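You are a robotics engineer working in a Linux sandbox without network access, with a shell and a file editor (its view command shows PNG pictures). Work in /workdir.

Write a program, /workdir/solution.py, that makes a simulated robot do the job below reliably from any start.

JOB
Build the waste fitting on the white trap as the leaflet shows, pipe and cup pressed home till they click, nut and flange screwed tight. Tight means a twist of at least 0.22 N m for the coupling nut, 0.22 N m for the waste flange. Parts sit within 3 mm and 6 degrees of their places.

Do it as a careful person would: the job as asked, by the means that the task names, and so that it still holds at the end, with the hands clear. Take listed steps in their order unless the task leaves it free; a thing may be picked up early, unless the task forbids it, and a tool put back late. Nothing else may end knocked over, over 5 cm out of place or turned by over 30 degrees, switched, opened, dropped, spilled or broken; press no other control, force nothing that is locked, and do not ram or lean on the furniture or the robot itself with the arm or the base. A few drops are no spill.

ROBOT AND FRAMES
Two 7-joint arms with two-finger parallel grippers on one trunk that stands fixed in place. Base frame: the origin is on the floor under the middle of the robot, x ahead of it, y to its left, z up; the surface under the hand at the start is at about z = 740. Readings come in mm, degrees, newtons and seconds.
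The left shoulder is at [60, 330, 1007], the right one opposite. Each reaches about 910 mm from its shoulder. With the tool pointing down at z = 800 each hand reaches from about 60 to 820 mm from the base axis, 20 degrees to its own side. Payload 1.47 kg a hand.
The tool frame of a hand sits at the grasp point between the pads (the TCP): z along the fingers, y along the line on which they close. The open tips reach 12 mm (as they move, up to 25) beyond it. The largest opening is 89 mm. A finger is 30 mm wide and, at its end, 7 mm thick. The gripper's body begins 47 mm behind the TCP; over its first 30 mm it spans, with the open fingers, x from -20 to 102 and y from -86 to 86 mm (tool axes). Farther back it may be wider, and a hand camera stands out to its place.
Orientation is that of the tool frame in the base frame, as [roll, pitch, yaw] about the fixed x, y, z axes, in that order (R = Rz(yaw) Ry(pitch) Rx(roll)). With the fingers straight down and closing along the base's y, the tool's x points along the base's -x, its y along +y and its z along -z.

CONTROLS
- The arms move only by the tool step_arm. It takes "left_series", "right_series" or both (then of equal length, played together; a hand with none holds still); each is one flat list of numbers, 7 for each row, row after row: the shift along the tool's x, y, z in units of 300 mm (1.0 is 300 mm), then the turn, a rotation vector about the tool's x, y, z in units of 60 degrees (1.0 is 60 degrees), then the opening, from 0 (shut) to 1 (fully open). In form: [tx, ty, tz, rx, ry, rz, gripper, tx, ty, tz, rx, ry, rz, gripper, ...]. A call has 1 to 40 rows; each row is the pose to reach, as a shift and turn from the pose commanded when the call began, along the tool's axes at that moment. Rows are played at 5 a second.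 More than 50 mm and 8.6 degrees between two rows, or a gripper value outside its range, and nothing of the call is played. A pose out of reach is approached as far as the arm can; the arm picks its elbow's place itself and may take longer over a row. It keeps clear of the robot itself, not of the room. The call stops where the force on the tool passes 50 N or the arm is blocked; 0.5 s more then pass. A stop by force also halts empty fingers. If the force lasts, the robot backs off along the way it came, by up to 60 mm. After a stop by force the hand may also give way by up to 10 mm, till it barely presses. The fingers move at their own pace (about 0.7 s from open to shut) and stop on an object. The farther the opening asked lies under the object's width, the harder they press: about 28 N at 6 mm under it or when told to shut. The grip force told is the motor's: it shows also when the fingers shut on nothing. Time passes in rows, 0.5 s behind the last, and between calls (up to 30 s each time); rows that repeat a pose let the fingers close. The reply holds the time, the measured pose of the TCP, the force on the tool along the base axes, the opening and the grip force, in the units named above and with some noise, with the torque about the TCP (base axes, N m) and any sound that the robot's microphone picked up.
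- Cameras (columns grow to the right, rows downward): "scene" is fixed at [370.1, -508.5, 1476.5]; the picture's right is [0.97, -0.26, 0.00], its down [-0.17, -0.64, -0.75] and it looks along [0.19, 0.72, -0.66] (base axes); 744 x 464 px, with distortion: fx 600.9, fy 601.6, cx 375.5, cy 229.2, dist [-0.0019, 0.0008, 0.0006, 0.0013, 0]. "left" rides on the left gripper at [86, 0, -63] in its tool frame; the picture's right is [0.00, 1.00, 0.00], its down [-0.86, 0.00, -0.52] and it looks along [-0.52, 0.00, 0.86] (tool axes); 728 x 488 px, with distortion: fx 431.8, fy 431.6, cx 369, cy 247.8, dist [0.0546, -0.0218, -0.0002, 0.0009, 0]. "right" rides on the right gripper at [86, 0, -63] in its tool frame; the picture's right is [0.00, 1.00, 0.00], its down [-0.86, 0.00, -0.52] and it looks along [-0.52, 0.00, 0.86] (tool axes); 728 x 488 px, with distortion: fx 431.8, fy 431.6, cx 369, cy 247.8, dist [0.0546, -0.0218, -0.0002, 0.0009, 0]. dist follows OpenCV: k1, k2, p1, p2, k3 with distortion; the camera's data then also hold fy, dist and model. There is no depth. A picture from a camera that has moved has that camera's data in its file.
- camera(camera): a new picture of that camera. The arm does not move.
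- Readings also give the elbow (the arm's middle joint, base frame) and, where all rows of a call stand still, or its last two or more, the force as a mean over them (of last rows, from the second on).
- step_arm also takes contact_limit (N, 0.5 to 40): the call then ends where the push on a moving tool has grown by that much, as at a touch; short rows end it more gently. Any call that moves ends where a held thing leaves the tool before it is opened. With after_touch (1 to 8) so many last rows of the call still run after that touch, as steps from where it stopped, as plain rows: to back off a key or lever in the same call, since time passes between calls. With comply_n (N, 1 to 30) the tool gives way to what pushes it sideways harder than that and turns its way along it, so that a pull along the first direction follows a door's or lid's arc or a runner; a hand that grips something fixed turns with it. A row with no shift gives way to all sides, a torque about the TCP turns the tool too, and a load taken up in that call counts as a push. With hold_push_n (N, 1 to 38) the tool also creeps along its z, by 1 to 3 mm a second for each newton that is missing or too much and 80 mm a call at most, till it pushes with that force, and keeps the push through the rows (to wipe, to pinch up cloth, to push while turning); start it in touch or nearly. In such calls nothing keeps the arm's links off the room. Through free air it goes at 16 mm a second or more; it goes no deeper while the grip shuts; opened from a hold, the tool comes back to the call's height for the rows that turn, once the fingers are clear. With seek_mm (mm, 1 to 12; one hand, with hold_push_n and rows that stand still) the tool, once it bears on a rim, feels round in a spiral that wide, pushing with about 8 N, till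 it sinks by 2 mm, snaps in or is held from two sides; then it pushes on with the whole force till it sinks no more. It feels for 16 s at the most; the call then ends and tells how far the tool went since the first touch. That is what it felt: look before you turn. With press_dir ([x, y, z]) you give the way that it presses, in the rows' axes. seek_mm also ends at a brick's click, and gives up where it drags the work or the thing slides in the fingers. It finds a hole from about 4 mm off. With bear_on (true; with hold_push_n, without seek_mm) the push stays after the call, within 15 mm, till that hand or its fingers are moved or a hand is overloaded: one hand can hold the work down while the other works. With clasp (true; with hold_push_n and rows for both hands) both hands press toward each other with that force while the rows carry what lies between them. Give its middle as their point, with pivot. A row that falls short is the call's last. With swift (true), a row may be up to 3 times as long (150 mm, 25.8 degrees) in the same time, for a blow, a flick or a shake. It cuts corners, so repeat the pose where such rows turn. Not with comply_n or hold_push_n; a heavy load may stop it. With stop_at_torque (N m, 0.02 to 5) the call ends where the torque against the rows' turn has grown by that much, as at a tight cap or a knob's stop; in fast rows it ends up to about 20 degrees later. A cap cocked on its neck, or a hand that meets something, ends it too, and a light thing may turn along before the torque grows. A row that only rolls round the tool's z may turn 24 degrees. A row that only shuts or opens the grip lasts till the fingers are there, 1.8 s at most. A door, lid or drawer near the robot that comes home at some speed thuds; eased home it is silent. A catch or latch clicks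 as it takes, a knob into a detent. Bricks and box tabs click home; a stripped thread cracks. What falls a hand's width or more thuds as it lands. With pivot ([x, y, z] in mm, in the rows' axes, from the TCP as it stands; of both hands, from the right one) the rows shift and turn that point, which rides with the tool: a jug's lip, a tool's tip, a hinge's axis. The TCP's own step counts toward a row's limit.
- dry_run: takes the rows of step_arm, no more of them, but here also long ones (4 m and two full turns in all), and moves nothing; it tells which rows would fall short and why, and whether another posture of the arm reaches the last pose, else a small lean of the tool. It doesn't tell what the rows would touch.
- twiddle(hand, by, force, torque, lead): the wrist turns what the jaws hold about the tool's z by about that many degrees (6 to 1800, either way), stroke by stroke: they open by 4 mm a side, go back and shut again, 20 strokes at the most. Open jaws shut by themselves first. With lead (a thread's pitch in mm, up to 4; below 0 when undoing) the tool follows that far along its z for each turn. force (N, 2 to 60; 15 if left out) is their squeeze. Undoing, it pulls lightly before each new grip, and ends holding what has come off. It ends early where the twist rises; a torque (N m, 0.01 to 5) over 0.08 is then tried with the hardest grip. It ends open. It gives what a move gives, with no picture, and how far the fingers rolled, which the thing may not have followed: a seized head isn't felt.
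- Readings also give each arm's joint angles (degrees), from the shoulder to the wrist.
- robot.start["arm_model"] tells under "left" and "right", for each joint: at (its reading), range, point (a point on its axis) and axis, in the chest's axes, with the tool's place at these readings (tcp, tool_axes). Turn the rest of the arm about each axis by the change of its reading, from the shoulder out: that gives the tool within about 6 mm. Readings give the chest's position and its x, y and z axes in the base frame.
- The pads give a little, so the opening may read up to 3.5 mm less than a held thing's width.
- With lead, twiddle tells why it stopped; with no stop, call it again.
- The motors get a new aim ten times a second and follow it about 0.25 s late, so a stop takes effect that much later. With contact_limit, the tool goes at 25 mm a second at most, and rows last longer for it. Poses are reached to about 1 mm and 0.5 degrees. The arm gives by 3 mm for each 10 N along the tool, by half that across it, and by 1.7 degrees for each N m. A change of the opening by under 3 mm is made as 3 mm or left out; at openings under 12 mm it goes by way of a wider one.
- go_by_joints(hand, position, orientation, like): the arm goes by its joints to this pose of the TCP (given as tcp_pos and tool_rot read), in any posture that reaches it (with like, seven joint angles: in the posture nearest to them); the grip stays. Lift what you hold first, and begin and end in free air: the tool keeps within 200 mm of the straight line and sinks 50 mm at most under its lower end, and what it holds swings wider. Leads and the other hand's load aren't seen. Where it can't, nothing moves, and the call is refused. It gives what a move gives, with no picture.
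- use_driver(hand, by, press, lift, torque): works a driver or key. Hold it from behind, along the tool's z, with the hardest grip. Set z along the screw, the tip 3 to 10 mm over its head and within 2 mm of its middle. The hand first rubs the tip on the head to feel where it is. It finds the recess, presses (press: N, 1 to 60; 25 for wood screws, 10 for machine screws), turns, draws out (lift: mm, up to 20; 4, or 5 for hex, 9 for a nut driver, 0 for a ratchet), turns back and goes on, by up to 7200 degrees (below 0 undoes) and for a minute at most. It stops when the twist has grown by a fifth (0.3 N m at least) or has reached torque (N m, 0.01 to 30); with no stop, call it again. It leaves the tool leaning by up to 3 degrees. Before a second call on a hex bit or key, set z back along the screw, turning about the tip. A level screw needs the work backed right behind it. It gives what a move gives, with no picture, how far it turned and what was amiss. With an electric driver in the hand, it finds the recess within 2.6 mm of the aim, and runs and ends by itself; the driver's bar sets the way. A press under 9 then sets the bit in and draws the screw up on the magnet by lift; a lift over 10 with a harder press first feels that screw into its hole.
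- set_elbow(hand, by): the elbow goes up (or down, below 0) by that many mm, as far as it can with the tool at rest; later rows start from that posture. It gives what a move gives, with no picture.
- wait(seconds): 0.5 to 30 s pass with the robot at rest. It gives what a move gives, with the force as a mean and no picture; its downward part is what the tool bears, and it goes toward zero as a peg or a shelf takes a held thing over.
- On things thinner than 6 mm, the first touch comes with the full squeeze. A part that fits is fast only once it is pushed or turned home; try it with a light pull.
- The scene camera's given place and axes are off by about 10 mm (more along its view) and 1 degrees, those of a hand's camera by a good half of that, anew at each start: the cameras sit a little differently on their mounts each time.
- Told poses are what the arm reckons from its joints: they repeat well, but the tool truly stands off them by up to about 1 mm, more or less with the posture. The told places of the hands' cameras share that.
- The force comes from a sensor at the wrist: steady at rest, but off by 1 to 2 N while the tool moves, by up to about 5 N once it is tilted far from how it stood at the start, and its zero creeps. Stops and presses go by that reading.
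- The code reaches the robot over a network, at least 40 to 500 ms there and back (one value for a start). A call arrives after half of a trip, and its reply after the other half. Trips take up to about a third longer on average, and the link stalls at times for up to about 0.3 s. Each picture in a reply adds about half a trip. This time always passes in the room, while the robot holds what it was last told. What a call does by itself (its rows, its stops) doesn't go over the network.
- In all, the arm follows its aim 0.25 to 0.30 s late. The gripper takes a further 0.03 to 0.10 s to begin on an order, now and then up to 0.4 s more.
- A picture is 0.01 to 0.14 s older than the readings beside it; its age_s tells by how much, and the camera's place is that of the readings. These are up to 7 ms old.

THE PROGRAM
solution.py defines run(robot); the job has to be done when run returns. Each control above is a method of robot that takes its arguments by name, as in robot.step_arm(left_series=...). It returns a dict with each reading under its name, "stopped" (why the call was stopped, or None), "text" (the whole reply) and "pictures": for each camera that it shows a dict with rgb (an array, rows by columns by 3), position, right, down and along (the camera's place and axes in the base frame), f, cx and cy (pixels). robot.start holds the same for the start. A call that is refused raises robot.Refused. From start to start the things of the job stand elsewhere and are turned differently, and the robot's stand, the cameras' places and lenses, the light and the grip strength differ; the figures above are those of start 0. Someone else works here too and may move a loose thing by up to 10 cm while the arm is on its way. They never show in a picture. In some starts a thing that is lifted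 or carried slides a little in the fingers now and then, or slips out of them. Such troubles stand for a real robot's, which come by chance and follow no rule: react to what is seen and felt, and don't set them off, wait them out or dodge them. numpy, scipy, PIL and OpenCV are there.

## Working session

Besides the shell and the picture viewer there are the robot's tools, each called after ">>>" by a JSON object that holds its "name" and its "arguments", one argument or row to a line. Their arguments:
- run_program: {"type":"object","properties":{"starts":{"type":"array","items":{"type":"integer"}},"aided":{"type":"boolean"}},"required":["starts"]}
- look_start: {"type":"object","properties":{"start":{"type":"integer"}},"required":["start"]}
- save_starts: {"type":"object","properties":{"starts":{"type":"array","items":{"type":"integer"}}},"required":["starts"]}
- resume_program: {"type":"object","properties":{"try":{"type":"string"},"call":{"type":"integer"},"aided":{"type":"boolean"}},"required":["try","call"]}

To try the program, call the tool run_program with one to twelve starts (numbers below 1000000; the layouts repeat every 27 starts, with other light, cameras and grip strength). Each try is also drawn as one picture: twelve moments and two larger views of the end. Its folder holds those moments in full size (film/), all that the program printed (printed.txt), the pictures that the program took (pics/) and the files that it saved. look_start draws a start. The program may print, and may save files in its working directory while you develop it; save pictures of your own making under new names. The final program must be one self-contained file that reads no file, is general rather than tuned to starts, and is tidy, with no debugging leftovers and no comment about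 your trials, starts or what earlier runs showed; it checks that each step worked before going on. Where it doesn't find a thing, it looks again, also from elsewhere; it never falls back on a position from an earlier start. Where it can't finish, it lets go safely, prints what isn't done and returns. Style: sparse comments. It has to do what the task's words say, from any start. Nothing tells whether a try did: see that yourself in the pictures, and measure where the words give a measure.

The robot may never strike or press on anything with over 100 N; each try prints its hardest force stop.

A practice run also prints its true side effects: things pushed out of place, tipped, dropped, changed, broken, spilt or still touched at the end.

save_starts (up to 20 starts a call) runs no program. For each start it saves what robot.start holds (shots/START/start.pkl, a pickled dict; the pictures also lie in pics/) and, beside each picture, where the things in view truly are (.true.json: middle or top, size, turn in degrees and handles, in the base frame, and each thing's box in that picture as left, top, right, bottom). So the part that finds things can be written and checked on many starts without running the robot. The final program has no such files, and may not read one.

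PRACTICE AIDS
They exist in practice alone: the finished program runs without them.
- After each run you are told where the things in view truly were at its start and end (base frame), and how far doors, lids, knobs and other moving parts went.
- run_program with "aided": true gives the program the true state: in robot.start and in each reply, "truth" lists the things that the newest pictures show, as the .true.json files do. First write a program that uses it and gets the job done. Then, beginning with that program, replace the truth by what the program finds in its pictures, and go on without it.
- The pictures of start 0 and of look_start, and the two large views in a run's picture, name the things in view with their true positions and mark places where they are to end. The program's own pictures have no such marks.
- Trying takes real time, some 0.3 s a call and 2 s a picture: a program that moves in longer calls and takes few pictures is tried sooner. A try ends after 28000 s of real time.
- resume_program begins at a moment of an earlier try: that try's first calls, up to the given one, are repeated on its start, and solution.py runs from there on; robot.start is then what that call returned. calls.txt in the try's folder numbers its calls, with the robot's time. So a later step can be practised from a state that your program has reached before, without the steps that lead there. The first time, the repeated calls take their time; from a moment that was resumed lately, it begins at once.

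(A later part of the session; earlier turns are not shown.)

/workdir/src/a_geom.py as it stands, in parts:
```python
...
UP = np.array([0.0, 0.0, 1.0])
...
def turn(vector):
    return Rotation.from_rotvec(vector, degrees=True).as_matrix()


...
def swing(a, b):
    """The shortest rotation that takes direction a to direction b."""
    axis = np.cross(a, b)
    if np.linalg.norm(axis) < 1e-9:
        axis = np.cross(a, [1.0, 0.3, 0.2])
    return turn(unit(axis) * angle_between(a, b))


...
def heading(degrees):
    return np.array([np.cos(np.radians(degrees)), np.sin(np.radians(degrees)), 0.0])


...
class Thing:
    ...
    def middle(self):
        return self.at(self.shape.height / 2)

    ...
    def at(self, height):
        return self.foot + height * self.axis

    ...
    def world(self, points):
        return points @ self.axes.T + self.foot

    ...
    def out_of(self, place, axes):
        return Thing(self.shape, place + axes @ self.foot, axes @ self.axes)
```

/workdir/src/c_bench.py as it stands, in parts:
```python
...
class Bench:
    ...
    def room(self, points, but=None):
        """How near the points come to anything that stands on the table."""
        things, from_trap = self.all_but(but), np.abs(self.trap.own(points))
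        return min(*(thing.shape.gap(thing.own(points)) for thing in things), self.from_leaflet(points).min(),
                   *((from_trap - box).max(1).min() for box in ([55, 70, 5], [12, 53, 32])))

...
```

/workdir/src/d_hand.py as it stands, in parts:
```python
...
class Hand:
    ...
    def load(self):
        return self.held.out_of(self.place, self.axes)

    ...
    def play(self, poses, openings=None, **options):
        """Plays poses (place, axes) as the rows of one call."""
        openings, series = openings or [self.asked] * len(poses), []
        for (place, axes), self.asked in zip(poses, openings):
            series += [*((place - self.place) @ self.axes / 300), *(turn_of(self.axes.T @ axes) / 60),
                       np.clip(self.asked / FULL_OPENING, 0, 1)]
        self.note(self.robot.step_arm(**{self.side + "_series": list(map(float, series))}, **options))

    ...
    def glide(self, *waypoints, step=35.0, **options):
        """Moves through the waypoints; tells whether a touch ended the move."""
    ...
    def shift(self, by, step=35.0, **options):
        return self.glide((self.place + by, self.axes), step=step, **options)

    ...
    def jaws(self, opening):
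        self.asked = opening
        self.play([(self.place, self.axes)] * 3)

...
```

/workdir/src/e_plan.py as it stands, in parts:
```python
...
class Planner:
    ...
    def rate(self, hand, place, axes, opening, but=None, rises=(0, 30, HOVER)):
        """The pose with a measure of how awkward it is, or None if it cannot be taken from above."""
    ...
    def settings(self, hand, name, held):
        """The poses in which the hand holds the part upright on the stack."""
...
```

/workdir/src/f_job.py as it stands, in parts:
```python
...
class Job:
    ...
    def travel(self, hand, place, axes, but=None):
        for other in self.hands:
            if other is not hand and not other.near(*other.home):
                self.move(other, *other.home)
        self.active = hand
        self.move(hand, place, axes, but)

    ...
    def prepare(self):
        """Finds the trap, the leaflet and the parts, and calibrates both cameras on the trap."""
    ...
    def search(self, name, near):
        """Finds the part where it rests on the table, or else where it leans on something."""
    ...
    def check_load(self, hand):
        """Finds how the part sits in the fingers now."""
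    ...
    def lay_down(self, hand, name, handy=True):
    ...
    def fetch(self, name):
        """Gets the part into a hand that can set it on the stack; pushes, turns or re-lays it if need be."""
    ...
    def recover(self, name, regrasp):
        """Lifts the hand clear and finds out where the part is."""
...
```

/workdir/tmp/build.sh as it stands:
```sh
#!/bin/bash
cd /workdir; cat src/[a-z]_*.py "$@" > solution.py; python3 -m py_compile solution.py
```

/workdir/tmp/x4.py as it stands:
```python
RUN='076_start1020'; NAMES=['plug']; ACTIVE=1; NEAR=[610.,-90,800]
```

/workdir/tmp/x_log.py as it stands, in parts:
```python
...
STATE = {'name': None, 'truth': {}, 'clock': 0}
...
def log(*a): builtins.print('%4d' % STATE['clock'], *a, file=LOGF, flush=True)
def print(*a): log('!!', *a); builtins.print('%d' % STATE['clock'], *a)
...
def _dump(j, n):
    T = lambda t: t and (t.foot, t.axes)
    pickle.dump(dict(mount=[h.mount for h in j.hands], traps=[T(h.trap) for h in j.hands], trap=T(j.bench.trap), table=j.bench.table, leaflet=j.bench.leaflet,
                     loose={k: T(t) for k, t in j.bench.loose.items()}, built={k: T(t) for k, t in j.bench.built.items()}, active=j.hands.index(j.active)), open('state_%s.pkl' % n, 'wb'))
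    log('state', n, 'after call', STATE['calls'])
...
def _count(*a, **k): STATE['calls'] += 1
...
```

```bash
cd /workdir && cat tmp/x_drop.py tmp/x1.py tmp/x2.py tmp/x3.py
```

```text
def run(robot):
    import traceback
    j = Job(robot); j.prepare()
    rng = np.random.default_rng(int(abs(robot.start['left_tcp_pos'][0] * 10 + j.hands[0].mount[0] * 1000)))
    out = []
    def get(name):
        for attempt in range(4):
            try:
                if attempt: j.recover(name, False)
                elif name not in j.bench.loose: j.search(name, None)
                hand = j.fetch(name)
                axes = j.planner.settings(hand, name, hand.held)[0].axes
                j.travel(hand, hand.trap.at(215) - axes @ hand.held.foot, axes)
                j.check_load(hand)
                return hand, attempt
            except (Trouble, robot.Refused) as e:
                log('!!', name, e)
                if name not in j.bench.loose: j.upset.add(name)
        return None, attempt
    try:
        STATE['name'] = 'nut'; was = j.bench.loose['nut'].middle; j.nudge('nut'); out.append('nudged %s' % (j.bench.loose['nut'].middle - was))
    except Trouble as e: out.append('nudge: %s' % e)
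    for name in DROPS:
        STATE['name'] = name; log('==', name)
        hand, n = get(name)
        if hand is None: out.append(name + ' FIRST FAIL'); break
        for rep in range(2):
            try:
                for _ in range(200):
                    spot = np.array([rng.uniform(440, 680), j.bench.trap.foot[1] + rng.uniform(-220, 220), 740 + rng.uniform(90, 170)])
                    axes = attitude(hand.chain.azimuth(spot) + rng.uniform(-60, 60), rng.uniform(35, 70), rng.uniform(-30, 30))
                    if np.hypot(*(spot - j.bench.trap.foot)[:2]) > 75 and j.planner.rate(hand, spot, axes, 88) and j.bench.room(np.r_[spot[:2], 750][None]) > 25: break
                j.travel(hand, spot, axes)
                hand.held = None; hand.asked = 88
                hand.play([(hand.place + 14 * k * heading(rng.uniform(0, 360)) * (k > 0) * 0, hand.axes) for k in range(4)])
                hand.shift(30 * UP)
            except (Trouble, robot.Refused) as e: log('!! in drop', e)
            j.upset.add(name); t0 = STATE['clock']
            try: j.search(name, hand.tips)
            except Trouble as e: log('!!', e)
            t = STATE['truth'].get(name); th = j.bench.loose.get(name)
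            log('landed', t and (t['centre'], t['tilt']))
            hand, n = get(name)
            tt = STATE['truth'].get(name)
            out.append('%s t%s/%s %s %ds' % (name, t and t['tilt'], th and round(angle_between(th.axis, UP)), 'FAIL' if hand is None else 'ok%d' % n if tt and tt['tilt'] < 8 else 'WRONG', STATE['clock'] - t0))
            if hand is None: break
        if hand is None: break
        try: j.lay_down(hand, name, False)
        except Trouble as e: log('!!', e); out.append('lay: %s' % e); break
    builtins.print(' | '.join(out))
def run(robot):
    L, R = Hand(robot, 'left'), Hand(robot, 'right')
    R.repose(np.array([480, -330, 1000.]), attitude(0)); say(R, 'repose')
    L.repose(np.array([480, 400, 1000.]), attitude(0)); say(L, 'repose')
    guess = Thing(TRAP, [600, 50, 740])
    calib(R, guess); R.glide((np.array([400, -420, 950.]), attitude(0)))
    calib(L, guess)
    L.glide((np.array([668, 300, 900.]), attitude(0)))
    t = truth(robot, 'pipe', 'left'); print(t)
    a = heading(t['yaw'] + 90); pipe = Thing(SHAPES['pipe'], np.array(t['centre']) - 36 * a, swing(UP, a))
    A = attitude(bearing(-a), 45); grasp = np.array([-5.8, 0, 15.4])
    L.asked = 60
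    L.glide((pipe.at(52) - A @ grasp - 50 * A[:, 2], A)); say(L, 'hover')
    v = L.look(); pipe, s = v.slide(pipe, lattice(1, 8, 8)); pipe, s2 = v.fit(pipe, [5, 5, .3, .1, .1, 5]); print(pipe.middle, pipe.axis, s, s2)
    A = attitude(bearing(-pipe.axis), 45); L.asked = 46
    goal = pipe.at(52) - A @ grasp
    L.glide((goal + 25 * UP, A)); L.glide((goal, A), step=5, contact_limit=8); say(L, 'down')
    L.settle(goal, A); say(L, 'settled')
    L.jaws(0); say(L, 'shut')
    held = pipe.into(L.place, L.axes)
    L.shift(120 * UP); say(L, 'lifted')
    v = L.look(); p, s = v.fit(held.out_of(L.place, L.axes), [3, 1, 3, 1, 5, 1], L.axes); h2 = p.into(L.place, L.axes); print(held.foot, held.axis, h2.foot, h2.axis, s)
    B = attitude(60, -45); B = swing(B @ h2.axis, UP) @ B
    mouth = L.trap.at(TRAP.MOUTH)
    L.glide((mouth + 60 * UP - B @ h2.foot, B)); say(L, 'over')
    L.glide((mouth + 12 * UP - B @ h2.foot, B)); say(L, 'over')
    v = L.look(); p, s = v.fit(h2.out_of(L.place, L.axes), [3, 1, 3, 1, 5, 1], L.axes); h2 = p.into(L.place, L.axes); print(h2.foot, h2.axis, s)
    B = swing(L.axes @ h2.axis, UP) @ L.axes
    L.settle(mouth + 4 * UP - B @ h2.foot, B, point=h2.foot); say(L, 'settled'); print(h2.out_of(L.place, L.axes).foot - mouth)
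    robot.camera(camera='scene')
    for i in range(8):
        L.shift(-4 * UP, step=1, contact_limit=6); say(L, 'in'); print(h2.out_of(L.place, L.axes).foot - mouth)
        if L.reply['stopped']: break
    L.look(); print(truth(robot, 'pipe'))
def run(robot):
    L, R = Hand(robot, 'left'), Hand(robot, 'right')
    R.repose(np.array([480, -330, 1020.]), attitude(0, 22)); L.repose(np.array([480, 330, 1020.]), attitude(0, 22))
    for h, s in ((L, 1), (R, -1)):
        for x, y in ((480, 330), (660, 330), (660, 70), (480, 70)):
            h.glide((np.array([x, s * y, 1020.]), attitude(0, 22))); h.look()
        h.glide((np.array([380, s * 400, 1020.]), attitude(0)))
def run(robot):
    L, R, b = setup8(robot)
    for t in (0.25, 0.3, 0.4, 0.5, 0.7, 1.0):
        r = R.note(robot.twiddle(hand='right', by=90, force=20, torque=t, lead=2.0)); say(R, 'twiddle %s' % t); print(tr(R, 'flange'), tr(R, 'cup'))
```

```bash
cd /workdir && cat > tmp/x_prop.py <<'EOF'

def run(robot):
    j = Job(robot); j.prepare()
    rng = np.random.default_rng(int(abs(robot.start['left_tcp_pos'][0] * 10 + j.hands[0].mount[0] * 1000)))
    out = []
    def get(name, first=0):
        for attempt in range(first, 8):
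            try:
                if attempt: j.recover(name, attempt % 2 == 0)
                elif name not in j.bench.loose: j.search(name, None)
                hand = j.fetch(name)
                axes = j.planner.settings(hand, name, hand.held)[0].axes
                j.travel(hand, hand.trap.at(215) - axes @ hand.held.foot, axes)
                j.check_load(hand)
                return hand, attempt
            except (Trouble, robot.Refused) as e:
                log('!!', name, e)
                if isinstance(e, Lost): break
                if name not in j.bench.loose: j.upset.add(name)
        return None, attempt
    for name in rng.permutation(DROPS):
        name = str(name)
        STATE['name'] = name; log('==', name)
        hand, n = get(name)
        if hand is None: out.append(name + ' FIRST FAIL'); break
        try:
            for _ in range(300):
                other = str(rng.choice([k for k in j.bench.loose if k not in ('seal', 'gasket')] + ['trap']))
                o = j.bench.trap if other == 'trap' else j.bench.loose[other]
                top = 60 if other == 'trap' else 32 if other == 'pipe' else o.shape.height
                foot = np.r_[o.middle[:2], 740 + top + 14] + heading(rng.uniform(0, 360)) * (o.shape.radius + rng.uniform(-4, 14))
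                axes = turn(UP * rng.uniform(0, 360)) @ swing(hand.held.axis, UP)
                spot = foot - axes @ hand.held.foot
                p = j.planner.rate(hand, spot, axes, hand.opening + 16)
                if p and p.effort < 90 and j.bench.room(hand.held.out_of(spot, axes).world(hand.held.shape.points)) > 4: break
            j.travel(hand, spot + 60 * UP, axes); hand.glide((spot, axes), step=10)
            centre = hand.load.middle
            hand.held = None; hand.jaws(hand.opening + 14)
            turns = [turn(UP * twist) for twist in (8, 16, 8, 0, -8, -16, -8, 0)]
            hand.play([(centre + r @ (hand.place - centre), r @ hand.axes) for r in turns])
            hand.shift(30 * UP)
        except (Trouble, robot.Refused) as e: log('!! in drop', e)
        j.upset.add(name); t0 = STATE['clock']
        _dump(j, name)
        t = [t for t in robot.camera(camera='scene')['truth'] if t['name'].endswith(name)]; _count(); t = t[0] if t else None
        log('landed', other, o.middle, t and (t['centre'], t['tilt']))
        hand, n = get(name, 1)
        tt = STATE['truth'].get(name)
        out.append('%s on %s z%s t%s %s %ds' % (name, other, t and t['centre'][2] - 740, t and t['tilt'], 'FAIL' if hand is None else 'ok%d' % n, STATE['clock'] - t0))
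        if hand is None: break
        try: j.lay_down(hand, name, False)
        except Trouble as e: log('!!', e); out.append('lay: %s' % e); break
    builtins.print(' | '.join(out))
EOF
echo "DROPS=['seal','gasket','plug']" > tmp/x4.py; tmp/build.sh tmp/x_log.py tmp/x4.py tmp/x_prop.py
```

```text
(no output)
```

>>> {"name": "run_program", "arguments": {
  "starts": [220,221,222,223,224,225,226,227],
  "aided": true
}}

```text
start 220: the program ran to its end; ended at 734 s after 317 calls; force stops 0; side effects: none; picture: runs/085_start220/film.png
truly, at the start (base frame, mm): pipe seal middle [575.0, 217.0, 744.0], turned -130.0 degrees; waste gasket middle [514.0, -177.0, 744.0], turned 122.0 degrees; basin plug middle [716.0, -178.0, 755.0], turned -174.0 degrees; tail pipe middle [589.0, 125.0, 756.0], turned 127.0 degrees; coupling nut middle [716.0, 96.0, 751.0], turned -170.0 degrees; waste cup middle [611.0, -172.0, 762.0], turned -142.0 degrees; waste flange middle [705.0, -384.0, 754.0], turned 136.0 degrees
truly, at the end (base frame, mm): pipe seal middle [575.0, 217.0, 744.0], turned -130.0 degrees; waste gasket middle [576.0, 140.0, 760.0], turned 52.0 degrees; basin plug middle [716.0, -178.0, 755.0], turned -174.0 degrees; tail pipe middle [590.0, 124.0, 756.0], turned 41.0 degrees; coupling nut middle [716.0, 96.0, 751.0], turned -170.0 degrees; waste cup middle [611.0, -172.0, 762.0], turned -142.0 degrees; waste flange middle [705.0, -384.0, 754.0], turned 136.0 degrees; leaflet middle [903.0, -97.0, 873.0], turned -91.0 degrees
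gasket on pipe z20.0 t37 FAIL 607s

start 221: the program ran to its end; ended at 2143 s after 937 calls; force stops 0; side effects: none; picture: runs/085_start221/film.png
truly, at the start (base frame, mm): pipe seal middle [529.0, 21.0, 744.0], turned -159.0 degrees; waste gasket middle [589.0, -108.0, 744.0], turned -75.0 degrees; basin plug middle [693.0, -213.0, 755.0], turned 36.0 degrees; tail pipe middle [539.0, 245.0, 756.0], turned 52.0 degrees; coupling nut middle [747.0, 205.0, 751.0], turned -152.0 degrees; waste cup middle [666.0, 229.0, 762.0], turned -79.0 degrees; waste flange middle [499.0, 105.0, 754.0], turned 140.0 degrees
truly, at the end (base frame, mm): pipe seal middle [529.0, 21.0, 744.0], turned -159.0 degrees; waste gasket middle [548.0, 180.0, 760.0], turned 161.0 degrees; basin plug middle [693.0, -213.0, 755.0], turned 36.0 degrees; tail pipe middle [541.0, 207.0, 756.0], turned 12.0 degrees; coupling nut middle [747.0, 205.0, 751.0], turned -152.0 degrees; waste cup middle [666.0, 229.0, 762.0], turned -79.0 degrees; waste flange middle [499.0, 105.0, 754.0], turned 140.0 degrees; leaflet middle [937.0, 143.0, 873.0], turned -96.0 degrees
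gasket on pipe z21.0 t38 FAIL 2014s

start 222: the program ran to its end; ended at 737 s after 274 calls; force stops 0; side effects: wa seal on the floor; picture: runs/085_start222/film.png
truly, at the start (base frame, mm): pipe seal middle [716.0, -51.0, 744.0], turned 52.0 degrees; waste gasket middle [575.0, -80.0, 744.0], turned -101.0 degrees; basin plug middle [451.0, -112.0, 755.0], turned -9.0 degrees; tail pipe middle [713.0, 180.0, 756.0], turned 156.0 degrees; coupling nut middle [604.0, 192.0, 751.0], turned 103.0 degrees; waste cup middle [443.0, 58.0, 762.0], turned 126.0 degrees; waste flange middle [583.0, -224.0, 754.0], turned -5.0 degrees
truly, at the end (base frame, mm): waste gasket middle [575.0, -80.0, 744.0], turned -101.0 degrees; basin plug middle [461.0, -37.0, 758.0], turned -87.0 degrees; tail pipe middle [713.0, 180.0, 756.0], turned 156.0 degrees; coupling nut middle [604.0, 192.0, 751.0], turned 103.0 degrees; waste cup middle [443.0, 58.0, 762.0], turned 126.0 degrees; waste flange middle [583.0, -224.0, 754.0], turned -5.0 degrees; leaflet middle [880.0, -61.0, 873.0], turned -95.0 degrees
plug on cup z18.0 t75 ok1 219s | seal on flange z76.0 t1 FAIL 292s

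start 223: the program ran to its end; ended at 348 s after 172 calls; force stops 0; side effects: wa pipe on the floor; wa seal is still touched; picture: runs/085_start223/film.png
truly, at the start (base frame, mm): pipe seal middle [538.0, -33.0, 744.0], turned 121.0 degrees; waste gasket middle [443.0, 113.0, 744.0], turned 151.0 degrees; basin plug middle [552.0, -147.0, 755.0], turned -155.0 degrees; tail pipe middle [526.0, 138.0, 756.0], turned 55.0 degrees; coupling nut middle [499.0, 380.0, 751.0], turned 77.0 degrees; waste cup middle [529.0, -239.0, 762.0], turned 150.0 degrees; waste flange middle [680.0, -66.0, 754.0], turned -9.0 degrees
truly, at the end (base frame, mm): pipe seal middle [580.0, -41.0, 767.0], turned -171.0 degrees; waste gasket middle [407.0, 99.0, 744.0], turned 154.0 degrees; basin plug middle [581.0, 239.0, 756.0], turned 30.0 degrees; coupling nut middle [499.0, 380.0, 751.0], turned 77.0 degrees; waste cup middle [529.0, -239.0, 762.0], turned 150.0 degrees; waste flange middle [680.0, -66.0, 754.0], turned -9.0 degrees; leaflet middle [859.0, 124.0, 873.0], turned -87.0 degrees
plug on pipe z16.0 t0 ok2 84s | seal on nut z7.0 t8 ok1 66s | lay: it sticks to the finger

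start 224: the program ran to its end; ended at 123 s after 61 calls; force stops 0; side effects: none; picture: runs/085_start224/film.png
truly, at the start (base frame, mm): pipe seal middle [680.0, -43.0, 744.0], turned -177.0 degrees; waste gasket middle [401.0, -64.0, 744.0], turned 22.0 degrees; basin plug middle [478.0, 103.0, 755.0], turned 108.0 degrees; tail pipe middle [668.0, 343.0, 756.0], turned 76.0 degrees; coupling nut middle [572.0, 280.0, 751.0], turned 167.0 degrees; waste cup middle [368.0, 38.0, 762.0], turned -33.0 degrees; waste flange middle [795.0, -257.0, 754.0], turned -97.0 degrees
truly, at the end (base frame, mm): pipe seal middle [616.0, -100.0, 744.0], turned -148.0 degrees; waste gasket middle [401.0, -64.0, 744.0], turned 22.0 degrees; basin plug middle [478.0, 103.0, 755.0], turned 108.0 degrees; tail pipe middle [668.0, 343.0, 756.0], turned 76.0 degrees; coupling nut middle [572.0, 280.0, 751.0], turned 167.0 degrees; waste cup middle [368.0, 38.0, 762.0], turned -33.0 degrees; waste flange middle [795.0, -257.0, 754.0], turned -97.0 degrees; leaflet middle [887.0, 98.0, 873.0], turned -93.0 degrees
seal on trap z107.0 t0 ok1 6s | lay: it slipped out of the fingers

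start 225: the program ran to its end; ended at 1526 s after 658 calls; force stops 0; side effects: none; picture: runs/085_start225/film.png
truly, at the start (base frame, mm): pipe seal middle [565.0, 356.0, 744.0], turned 87.0 degrees; waste gasket middle [700.0, -106.0, 744.0], turned -52.0 degrees; basin plug middle [490.0, 125.0, 755.0], turned 58.0 degrees; tail pipe middle [720.0, 298.0, 756.0], turned -120.0 degrees; coupling nut middle [688.0, 451.0, 751.0], turned 95.0 degrees; waste cup middle [728.0, -8.0, 762.0], turned -27.0 degrees; waste flange middle [609.0, -40.0, 754.0], turned 107.0 degrees
truly, at the end (base frame, mm): pipe seal middle [565.0, 356.0, 744.0], turned 87.0 degrees; waste gasket middle [708.0, 345.0, 760.0], turned -49.0 degrees; basin plug middle [490.0, 125.0, 755.0], turned 58.0 degrees; tail pipe middle [716.0, 312.0, 756.0], turned -162.0 degrees; coupling nut middle [688.0, 451.0, 751.0], turned 95.0 degrees; waste cup middle [728.0, -8.0, 762.0], turned -27.0 degrees; waste flange middle [609.0, -40.0, 754.0], turned 107.0 degrees; leaflet middle [892.0, 204.0, 873.0], turned -88.0 degrees
gasket on pipe z20.0 t37 FAIL 1341s

start 226: the program ran to its end; ended at 531 s after 194 calls; force stops 0; side effects: none; picture: runs/085_start226/film.png
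truly, at the start (base frame, mm): pipe seal middle [613.0, 443.0, 744.0], turned 115.0 degrees; waste gasket middle [623.0, -76.0, 744.0], turned -166.0 degrees; basin plug middle [725.0, -64.0, 755.0], turned 31.0 degrees; tail pipe middle [541.0, 328.0, 756.0], turned 62.0 degrees; coupling nut middle [688.0, 320.0, 751.0], turned -110.0 degrees; waste cup middle [519.0, 218.0, 762.0], turned 122.0 degrees; waste flange middle [663.0, -201.0, 754.0], turned 2.0 degrees
truly, at the end (base frame, mm): pipe seal middle [613.0, 443.0, 744.0], turned 115.0 degrees; waste gasket middle [709.0, 299.0, 758.0], turned 34.0 degrees; basin plug middle [725.0, -64.0, 755.0], turned 31.0 degrees; tail pipe middle [541.0, 328.0, 756.0], turned 62.0 degrees; coupling nut middle [688.0, 320.0, 751.0], turned -110.0 degrees; waste cup middle [519.0, 218.0, 762.0], turned 122.0 degrees; waste flange middle [663.0, -201.0, 754.0], turned 2.0 degrees; leaflet middle [912.0, 119.0, 873.0], turned -94.0 degrees; contact glue tube middle [940.0, 600.0, 815.0], turned -70.0 degrees
gasket on nut z18.0 t31 FAIL 384s

start 227: the program ran to its end; ended at 5314 s after 2407 calls; force stops 0; side effects: none; picture: runs/085_start227/film.png
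truly, at the start (base frame, mm): pipe seal middle [523.0, 154.0, 744.0], turned 135.0 degrees; waste gasket middle [475.0, -94.0, 744.0], turned 36.0 degrees; basin plug middle [624.0, -327.0, 755.0], turned -119.0 degrees; tail pipe middle [469.0, 24.0, 756.0], turned -129.0 degrees; coupling nut middle [560.0, 249.0, 751.0], turned -132.0 degrees; waste cup middle [664.0, 74.0, 762.0], turned 165.0 degrees; waste flange middle [706.0, -259.0, 754.0], turned -68.0 degrees
truly, at the end (base frame, mm): pipe seal middle [523.0, 154.0, 744.0], turned 135.0 degrees; waste gasket middle [443.0, 58.0, 760.0], turned -10.0 degrees; basin plug middle [624.0, -327.0, 755.0], turned -119.0 degrees; tail pipe middle [444.0, 36.0, 756.0], turned 178.0 degrees; coupling nut middle [560.0, 249.0, 751.0], turned -132.0 degrees; waste flange middle [706.0, -259.0, 754.0], turned -68.0 degrees
gasket on pipe z20.0 t37 FAIL 5177s
```

```bash
cd /workdir && cp tmp/solution_final1.py solution.py
```

```text
(no output)
```

```bash
cd /workdir && for s in 226 220 225; do echo "--- $s"; grep -v "repose" runs/085_start$s/log.txt | cut -c1-170 | head -50; done
```

```text
--- 226
  53 calib left [-0.1  0.5  4.1 -0.2 -0.1  0.1] [600.   99.9 740.3]
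  79 calib right [-3.9  2.  10.4  0.2 -0.6 -0.5] [600.4  99.9 739.2]
  79 loose pipe(541,328,t90 b150) seal(613,443) gasket(624,-75) nut(688,320) cup(520,218) plug(725,-65) flange(663,-201)
  79 == gasket
  79 take left [608.  -91.9 768. ] [-45.  -0.   0.] effort 1
 121   touch True low corner 0.1 [-0.1 -0.2  0.5]
 124   shut w 9.2 low corner 2.2 [0.5 0.1 0. ]
 126   load [-0.1 -0.5 -0.5] turn 0.6 [0.7, 0.71] w 9.2 err [-0.1  0.2  0.1] tilt 1/0
 129   load [-0.1  0.5 -0.1] turn 0.0 [0.7, 0.71] w 9.2 err [0.1 0.  0.4] tilt 0/1
 145 state gasket after call 59
 145 landed nut [688.4 320.2 750.8] ([709.0, 299.0, 758.0], 31)
 160   stack None 0.18 
 171 loose seal(612,443) pipe(540,327,t90 b150) nut(688,320) cup(519,217) plug(725,-65) flange(663,-201)
 183 loose seal(612,442) pipe(540,327,t90 b150) cup(520,217) nut(688,320) plug(725,-65) flange(663,-201) gasket(708,300)
 183 take left [724.6 283.8 768. ] [45. -0.  0.] effort 58
 196 !! gasket it is no longer where it was
 205 loose seal(612,443) pipe(540,327,t90 b150) cup(519,217) nut(688,320) plug(725,-65) flange(663,-201)
 217 loose seal(612,442) pipe(540,327,t90 b150) cup(519,217) nut(688,320) plug(725,-65) flange(663,-201) gasket(709,300)
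 217 take left [725.5 284.4 768. ] [45. -0.  0.] effort 58
 230 !! gasket it is no longer where it was
 237 loose seal(612,442) pipe(541,327,t90 b150) cup(519,217) nut(688,320) plug(725,-65) flange(663,-201)
 250 loose seal(612,442) pipe(540,327,t90 b150) cup(519,217) nut(688,320) plug(725,-65) flange(663,-201) gasket(708,300)
 250 take left [725.2 284.2 768. ] [45. -0.  0.] effort 58
 262 !! gasket it is no longer where it was
 269 loose seal(613,443) pipe(541,328,t90 b150) cup(519,217) nut(688,320) plug(725,-65) flange(663,-201)
 281 loose seal(613,443) cup(519,217) pipe(540,328,t90 b150) nut(688,320) plug(725,-65) flange(663,-201)
 316 loose pipe(540,329,t90 b150) seal(613,444) cup(519,218) plug(725,-64) flange(663,-202) nut(688,320)
 361 loose seal(612,443) pipe(540,328,t90 b150) cup(519,218) flange(663,-201) plug(725,-64) nut(688,320)
 400 loose seal(612,442) pipe(541,328,t90 b150) cup(518,218) plug(725,-64) flange(663,-201) nut(687,320)
 421   perched 0.78 [109.  199.4  18.6] err [0.2 0.3 0.4] tilt 31/31
 421 nudge
 421 !! gasket no hand can get at it
 442 loose seal(612,443) pipe(540,328,t90 b150) cup(519,217) nut(688,320) plug(725,-64) flange(663,-201)
 454 loose seal(612,442) pipe(540,327,t90 b150) cup(519,217) nut(688,320) plug(725,-64) flange(663,-201) gasket(708,300)
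 454 take left [725.1 284.4 768. ] [45. -0.  0.] effort 58
 466 !! gasket it is no longer where it was
 474 loose seal(612,443) pipe(540,327,t90 b150) cup(519,217) nut(688,320) plug(725,-64) flange(663,-201)
 486 loose seal(612,442) pipe(540,327,t90 b150) cup(519,217) nut(688,320) plug(725,-64) flange(663,-201) gasket(708,300)
 486 take left [725.4 284.2 768. ] [45. -0.  0.] effort 58
 499 !! gasket it is no longer where it was
 506 loose seal(612,443) pipe(540,327,t90 b150) cup(519,217) nut(688,320) plug(725,-64) flange(663,-201)
 518 loose seal(612,442) pipe(540,327,t90 b150) cup(519,217) nut(688,320) plug(725,-64) flange(663,-201) gasket(708,300)
 518 take left [725.2 284.3 768. ] [45. -0.  0.] effort 58
 530 !! gasket it is no longer where it was
--- 220
  47 calib left [-2.1  0.5 -0.  -0.1  0.2  0.2] [600.  -49.6 739.7]
  72 calib right [ 1.5 -6.   1.2 -0.2 -0.1  0.2] [600.5 -50.3 740.5]
  72 loose seal(573,216) pipe(589,125,t90 b132) gasket(515,-179) cup(610,-171) nut(716,95) flange(706,-385) plug(717,-179)
  72 == gasket
  72 take right [ 521.1 -201.7  768.3] [15. -0.  0.] effort 0
 107   touch True low corner 0.2 [ 0.2 -0.7  0.3]
 110   shut w 9.4 low corner 3.6 [ 0.  -0.4 -0.2]
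 111   load [0.1 0.  0. ] turn 0.1 [0.76, 0.76] w 9.4 err [-0.7  0.4  0.3] tilt 0/0
 115   load [-0.3 -0.1 -0. ] turn 0.1 [0.78, 0.78] w 9.4 err [-0.8 -0.3  0.9] tilt 0/0
 126 state gasket after call 58
 126 landed pipe [589.3 125.7 756.1] ([573.0, 143.0, 760.0], 37)
 136   stack None 0.27 
 151 loose seal(574,217) pipe(589,125,t90 b132) cup(610,-171) nut(716,95) flange(706,-385) plug(717,-179)
 163 loose seal(574,216) cup(610,-171) nut(716,95) pipe(589,125,t90 b132) flange(706,-385) plug(717,-179)
 198 loose seal(573,216) cup(610,-170) nut(716,96) flange(705,-385) plug(717,-179) pipe(589,125,t90 b132)
 242 loose seal(574,216) nut(716,96) cup(610,-173) flange(704,-385) plug(716,-179) pipe(589,125,t90 b132)
 281 loose seal(573,213) cup(612,-173) nut(716,96) flange(706,-385) plug(718,-179) pipe(588,126,t90 b132)
 309   perched 0.79 [-27.  192.7  18.8] err [ 0.3 -0.2 -1.1] tilt 37/37
 309 nudge
 335   shut w 0.0 low corner 1.9 [0.4 0.7 2.2]
 340 loose seal(574,217) pipe(590,124,t90 b132) cup(612,-173) nut(716,96) flange(706,-385) plug(718,-179)
 352 loose seal(574,217) nut(716,96) pipe(590,124,t90 b132) cup(612,-173) flange(706,-385) plug(718,-179)
 388 loose seal(573,216) cup(610,-171) nut(716,96) flange(706,-385) plug(717,-179) pipe(589,123,t90 b132)
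 432 loose seal(574,217) nut(716,96) cup(610,-173) flange(704,-385) plug(716,-179) pipe(590,124,t90 b132)
 471 loose seal(573,212) cup(610,-171) nut(716,96) flange(705,-385) plug(717,-179) pipe(590,120,t90 b133)
 501   perched 0.47 [-22.9 192.9  36.7] err [ 1.4  2.9 16.8] tilt 45/37
 501 nudge
 527   shut w 0.0 low corner 52.9 [-0.4  0.   0.5]
 532 loose seal(574,217) pipe(590,124,t90 b132) cup(610,-171) nut(716,96) flange(705,-385) plug(717,-179)
 545 loose seal(574,217) nut(716,96) pipe(590,124,t90 b132) cup(610,-171) flange(705,-385) plug(717,-179)
 580 loose seal(572,215) cup(610,-171) nut(716,96) flange(705,-385) plug(717,-179) pipe(588,123,t90 b132)
 621 loose seal(574,217) nut(715,96) cup(610,-173) flange(703,-385) pipe(590,124,t90 b132) plug(716,-179)
 659 loose seal(572,212) cup(611,-173) nut(716,96) plug(717,-179) flange(705,-385) pipe(590,124,t90 b132)
 684   perched 0.44 [-20.2 189.2  26.5] err [ 4.1 -0.7  6.6] tilt 32/37
 696   perched 0.39 [-29.3 185.6   9.3] err [ -5.   -4.3 -10.6] tilt 48/37
 734 !! gasket it is not to be found
--- 225
  48 calib left [-2.4  6.3 -2.1 -0.   0.1  0.2] [599.1 149.6 740. ]
  74 calib right [ 0.1 -2.3 -1.3 -0.3  0.4  0.2] [600.  150.4 739.5]
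  74 loose seal(564,355) pipe(718,297,t90 b-65) gasket(698,-106) cup(727,-7) plug(488,125) flange(607,-40) nut(686,451)
  74 == gasket
  74 take right [ 704.5 -128.9  768. ] [15. -0.  0.] effort 0
 103   touch True low corner 1.1 [-0.6  0.   0.9]
 107   shut w 8.8 low corner 4.5 [ 0.   0.  -0.1]
 109   load [-0.9  0.4  0.5] turn 0.2 [0.73, 0.73] w 8.8 err [ 0.1 -0.   0.4] tilt 0/0
 109 lay down
 121   let go r [ 667.5 -142.   768.8] [15.  0. -0.] w8.8 F[0.2 0.  0.5] [  60.8 -270.5    0.6]
 123   push 9  tips [  68.2 -292.1    4.5] w 8.8 [ 1.1 -0.5  7.9]
 127   push 2.5  tips [  68.  -292.     1.1] w 12.0 [-2.   0.   3.7]
 135   shut w 0.0 low corner 24.0 [ 0.1  0.3 -0.2]
 139 loose gasket(661,-119) flange(608,-40) seal(564,355) pipe(718,297,t90 b-65) cup(727,-7) plug(488,125) nut(686,451)
 139 take left [664.3 -95.7 767.3] [-15.   9.  -0.] effort 39
 162   touch True low corner 0.2 [-0.2  0.4  0.8]
 167   shut w 9.6 low corner 0.5 [-0.3  0.2  0.4]
 169   load [-0.5 -0.2 -0.3] turn 0.7 [0.74, 0.73] w 9.6 err [-0.9 -0.4 -0.4] tilt 1/0
 173   load [-0.1  0.3  0. ] turn 0.3 [0.7, 0.7] w 9.6 err [-1.2 -0.6  0.5] tilt 0/1
 184 state gasket after call 85
 184 landed pipe [718.6 297.3 755.9] ([710.0, 317.0, 760.0], 37)
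 195   stack None 0.23 
 206 loose seal(563,355) nut(686,451) flange(608,-40) cup(727,-7) plug(488,125) pipe(718,297,t90 b-65)
 217 loose seal(563,355) nut(687,450) pipe(719,297,t90 b-65) flange(608,-40) cup(727,-7) plug(488,125)
 255 loose seal(564,356) cup(727,-7) plug(488,125) flange(607,-40) nut(686,451) pipe(719,297,t90 b-65)
 296 loose seal(564,356) plug(488,125) nut(687,452) cup(726,-7) pipe(719,297,t90 b-65) flange(606,-38)
 333 loose plug(488,124) seal(564,355) nut(687,451) flange(607,-40) cup(727,-8) pipe(719,297,t90 b-65)
 387   perched 0.74 [109.4 166.2  19.9] err [-1.1 -0.8 -0.4] tilt 37/37
 387 nudge
 413   shut w 0.0 low corner 38.3 [-0.9 -0.1  0. ]
 419 loose seal(563,355) nut(687,451) pipe(714,311,t90 b-67) plug(488,124) flange(607,-40) cup(727,-8)
 430 loose seal(563,355) pipe(714,311,t90 b-67) nut(687,450) plug(487,124) flange(607,-40) cup(727,-8)
 464 loose seal(563,356) cup(728,-7) flange(607,-40) plug(488,125) pipe(714,311,t90 b-67) nut(686,451)
 504 loose seal(564,356) plug(488,125) nut(687,452) cup(725,-7) pipe(714,311,t90 b-67) flange(606,-38)
 540 loose seal(563,355) plug(488,124) nut(687,451) flange(606,-40) cup(727,-7) pipe(714,311,t90 b-67)
 562   perched 0.70 [107.3 194.6  19.2] err [-1.2 -0.4 -1. ] tilt 37/37
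 562 nudge
 562 !! gasket no hand can get at it
 582 loose seal(563,355) pipe(714,311,t90 b-67) nut(687,450) plug(488,124) flange(606,-40) cup(727,-7)
 593 loose seal(563,355) pipe(714,311,t90 b-67) nut(686,450) plug(487,125) flange(606,-40) cup(727,-7)
 630 loose seal(563,356) cup(727,-7) plug(488,125) pipe(714,311,t90 b-67) flange(607,-39) nut(686,451)
 666 loose seal(563,355) plug(488,124) nut(687,452) cup(725,-7) pipe(715,311,t90 b-67) flange(606,-38)
 698 loose seal(563,355) plug(488,124) nut(687,451) flange(607,-40) cup(726,-8) pipe(714,311,t90 b-67)
 719   perched 0.69 [107.2 194.7  19.2] err [-1.3 -0.3 -1. ] tilt 37/37
 719 nudge
 719 !! gasket no hand can get at it
 737 loose seal(563,355) nut(687,451) pipe(714,311,t90 b-67) plug(488,124) flange(607,-40) cup(726,-8)
 747 loose seal(563,355) pipe(714,311,t90 b-67) nut(687,450) plug(488,124) flange(607,-40) cup(726,-8)
 781 loose seal(563,356) cup(727,-7) pipe(714,311,t90 b-67) flange(607,-39) plug(488,125) nut(687,451)
 819 loose seal(564,356) plug(488,125) nut(687,452) cup(726,-7) pipe(714,312,t90 b-67) flange(606,-38)
```

```bash
cd /workdir && for s in 222 223 224; do echo "--- $s"; grep -v "repose" runs/085_start$s/log.txt | cut -c1-170 | sed -n '/== seal/,$p' | head -40; done
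```

```text
--- 222
 390 == seal
 390 take right [706.4 -40.7 768.6] [30. -0.  0.] effort 4
 417   touch True low corner 0.8 [-0.1  0.   0.6]
 424   shut w 10.7 low corner 4.9 [ 0.2  0.3 -0.3]
 426   load [-0.  -0.1  0.1] turn 0.4 [0.86, 0.86] w 10.7 err [-0.1 -0.2  0.2] tilt 0/0
 430   load [-0.2 -0.2 -0. ] turn 0.0 [0.81, 0.81] w 10.7 err [ 0.3 -0.5 -0.1] tilt 0/0
 443 state seal after call 173
 443 landed flange [ 581.7 -223.7  753.6] ([618.0, -233.0, 816.0], 1)
 451 !! seal it slipped out of the fingers
 453   >> ['heard: thud, thud']
 455   >> ['heard: thud, thud']
 461   stack None 0.6 
 485 loose pipe(711,178,t90 b-77) gasket(574,-81) nut(602,191) cup(442,57) plug(460,-38,t76 b180) flange(581,-223)
 502 loose pipe(711,178,t90 b-77) gasket(574,-81) cup(442,57) nut(602,192) plug(460,-33,t76 b179) flange(581,-223)
 545 loose gasket(573,-80) pipe(711,178,t90 b-77) cup(442,57) flange(584,-224) nut(601,192) plug(460,-37,t76 b-179)
 602 loose gasket(573,-82) cup(443,57) nut(603,191) flange(582,-223) pipe(712,177,t90 b-77) plug(459,-37,t76 b-179)
 647 loose gasket(573,-83) pipe(711,178,t90 b-77) cup(442,57) nut(601,192) plug(460,-37,t76 b-180) flange(581,-223)
 735 !! seal it is not to be found
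--- 223
 228 == seal
 228 take left [528.6 -43.  768.4] [-45.  -0.   0.] effort 1
 242   touch True low corner -0.1 [ 0.2 -0.2 -0.1]
 249   shut w 12.0 low corner 4.1 [0.3 0.2 0.1]
 250   load [-0.   0.4 -0.3] turn 0.7 [0.76, 0.77] w 12.0 err [ 0.3  0.8 -0.5] tilt 1/0
 254   load [ 0.1 -0.3 -0.2] turn 0.5 [0.75, 0.77] w 11.6 err [0.4 0.4 0.1] tilt 1/1
 258   >> ['heard: thud', 'stopped in row 13 (left hand): the held thing left the tool']
 258 !! in drop it slipped out of the fingers
 258 state seal after call 126
 258 landed nut [497.9 379.7 750.4] ([330.0, 149.0, 747.0], 8)
 269   stack None 0.43 
 277 loose nut(498,380) gasket(406,99) cup(529,-239) flange(680,-66) plug(579,240)
 287 loose seal(331,148) gasket(407,98) nut(499,380) plug(581,239) cup(529,-239) flange(680,-66)
 287 take left [338.6 160.4 768.3] [-30.  -0.   0.] effort 0
 309   touch True low corner 0.8 [ 0.3 -0.1  0.3]
 316   shut w 12.0 low corner 4.9 [0.5 0.1 0.1]
 318   load [-0.2 -0.  -0. ] turn 0.3 [0.76, 0.75] w 12.0 err [0.4 0.2 0.7] tilt 0/0
 325   load [-0.  -0.1 -0. ] turn 0.1 [0.8, 0.8] w 12.0 err [ 0.4  0.5 -0.6] tilt 0/0
 325 lay down
 334   let go l [587.4 -28.3 768.7] [-30.  -0.   0.] w12.0 F[0.4 0.  0.6] [ -20.  -140.6    0.1]
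 336   push 9  tips [ -12.1 -129.3    4.1] w 12.0 [-0.7  1.1  9.6]
 340   push 2.5  tips [ -11.9 -129.2    4.3] w 14.8 [ 0.9 -0.7  2.7]
 348   shut w 12.0 low corner 27.0 [0.2 0.1 0.1]
 348 !! it sticks to the finger
--- 224
  69 == seal
  69 take right [685.9 -53.8 768.6] [30. -0.  0.] effort 1
  95   touch True low corner 0.4 [ 0.2 -0.1  0.1]
  98   shut w 11.7 low corner 3.5 [ 0.2 -0.5 -0.1]
 100   load [-0.3 -0.1  0.3] turn 0.4 [0.77, 0.79] w 11.7 err [-0.3  0.3 -0.6] tilt 0/0
 103   load [-0.2  0.   0.3] turn 0.2 [0.79, 0.8] w 11.7 err [-0.4 -0.5  0.2] tilt 0/0
 113 state seal after call 55
 113 landed trap [599.9  50.3 785.9] ([556.0, 27.0, 847.0], 0)
 119   load [-0.3 -0.   0.3] turn 0.3 [0.78, 0.79] w 11.7 err [ 0.1  0.3 -0.6] tilt 1/0
 119 lay down
 122   >> ['heard: thud', 'stopped in row 11 (right hand): the held thing left the tool']
 122 !! it slipped out of the fingers
```

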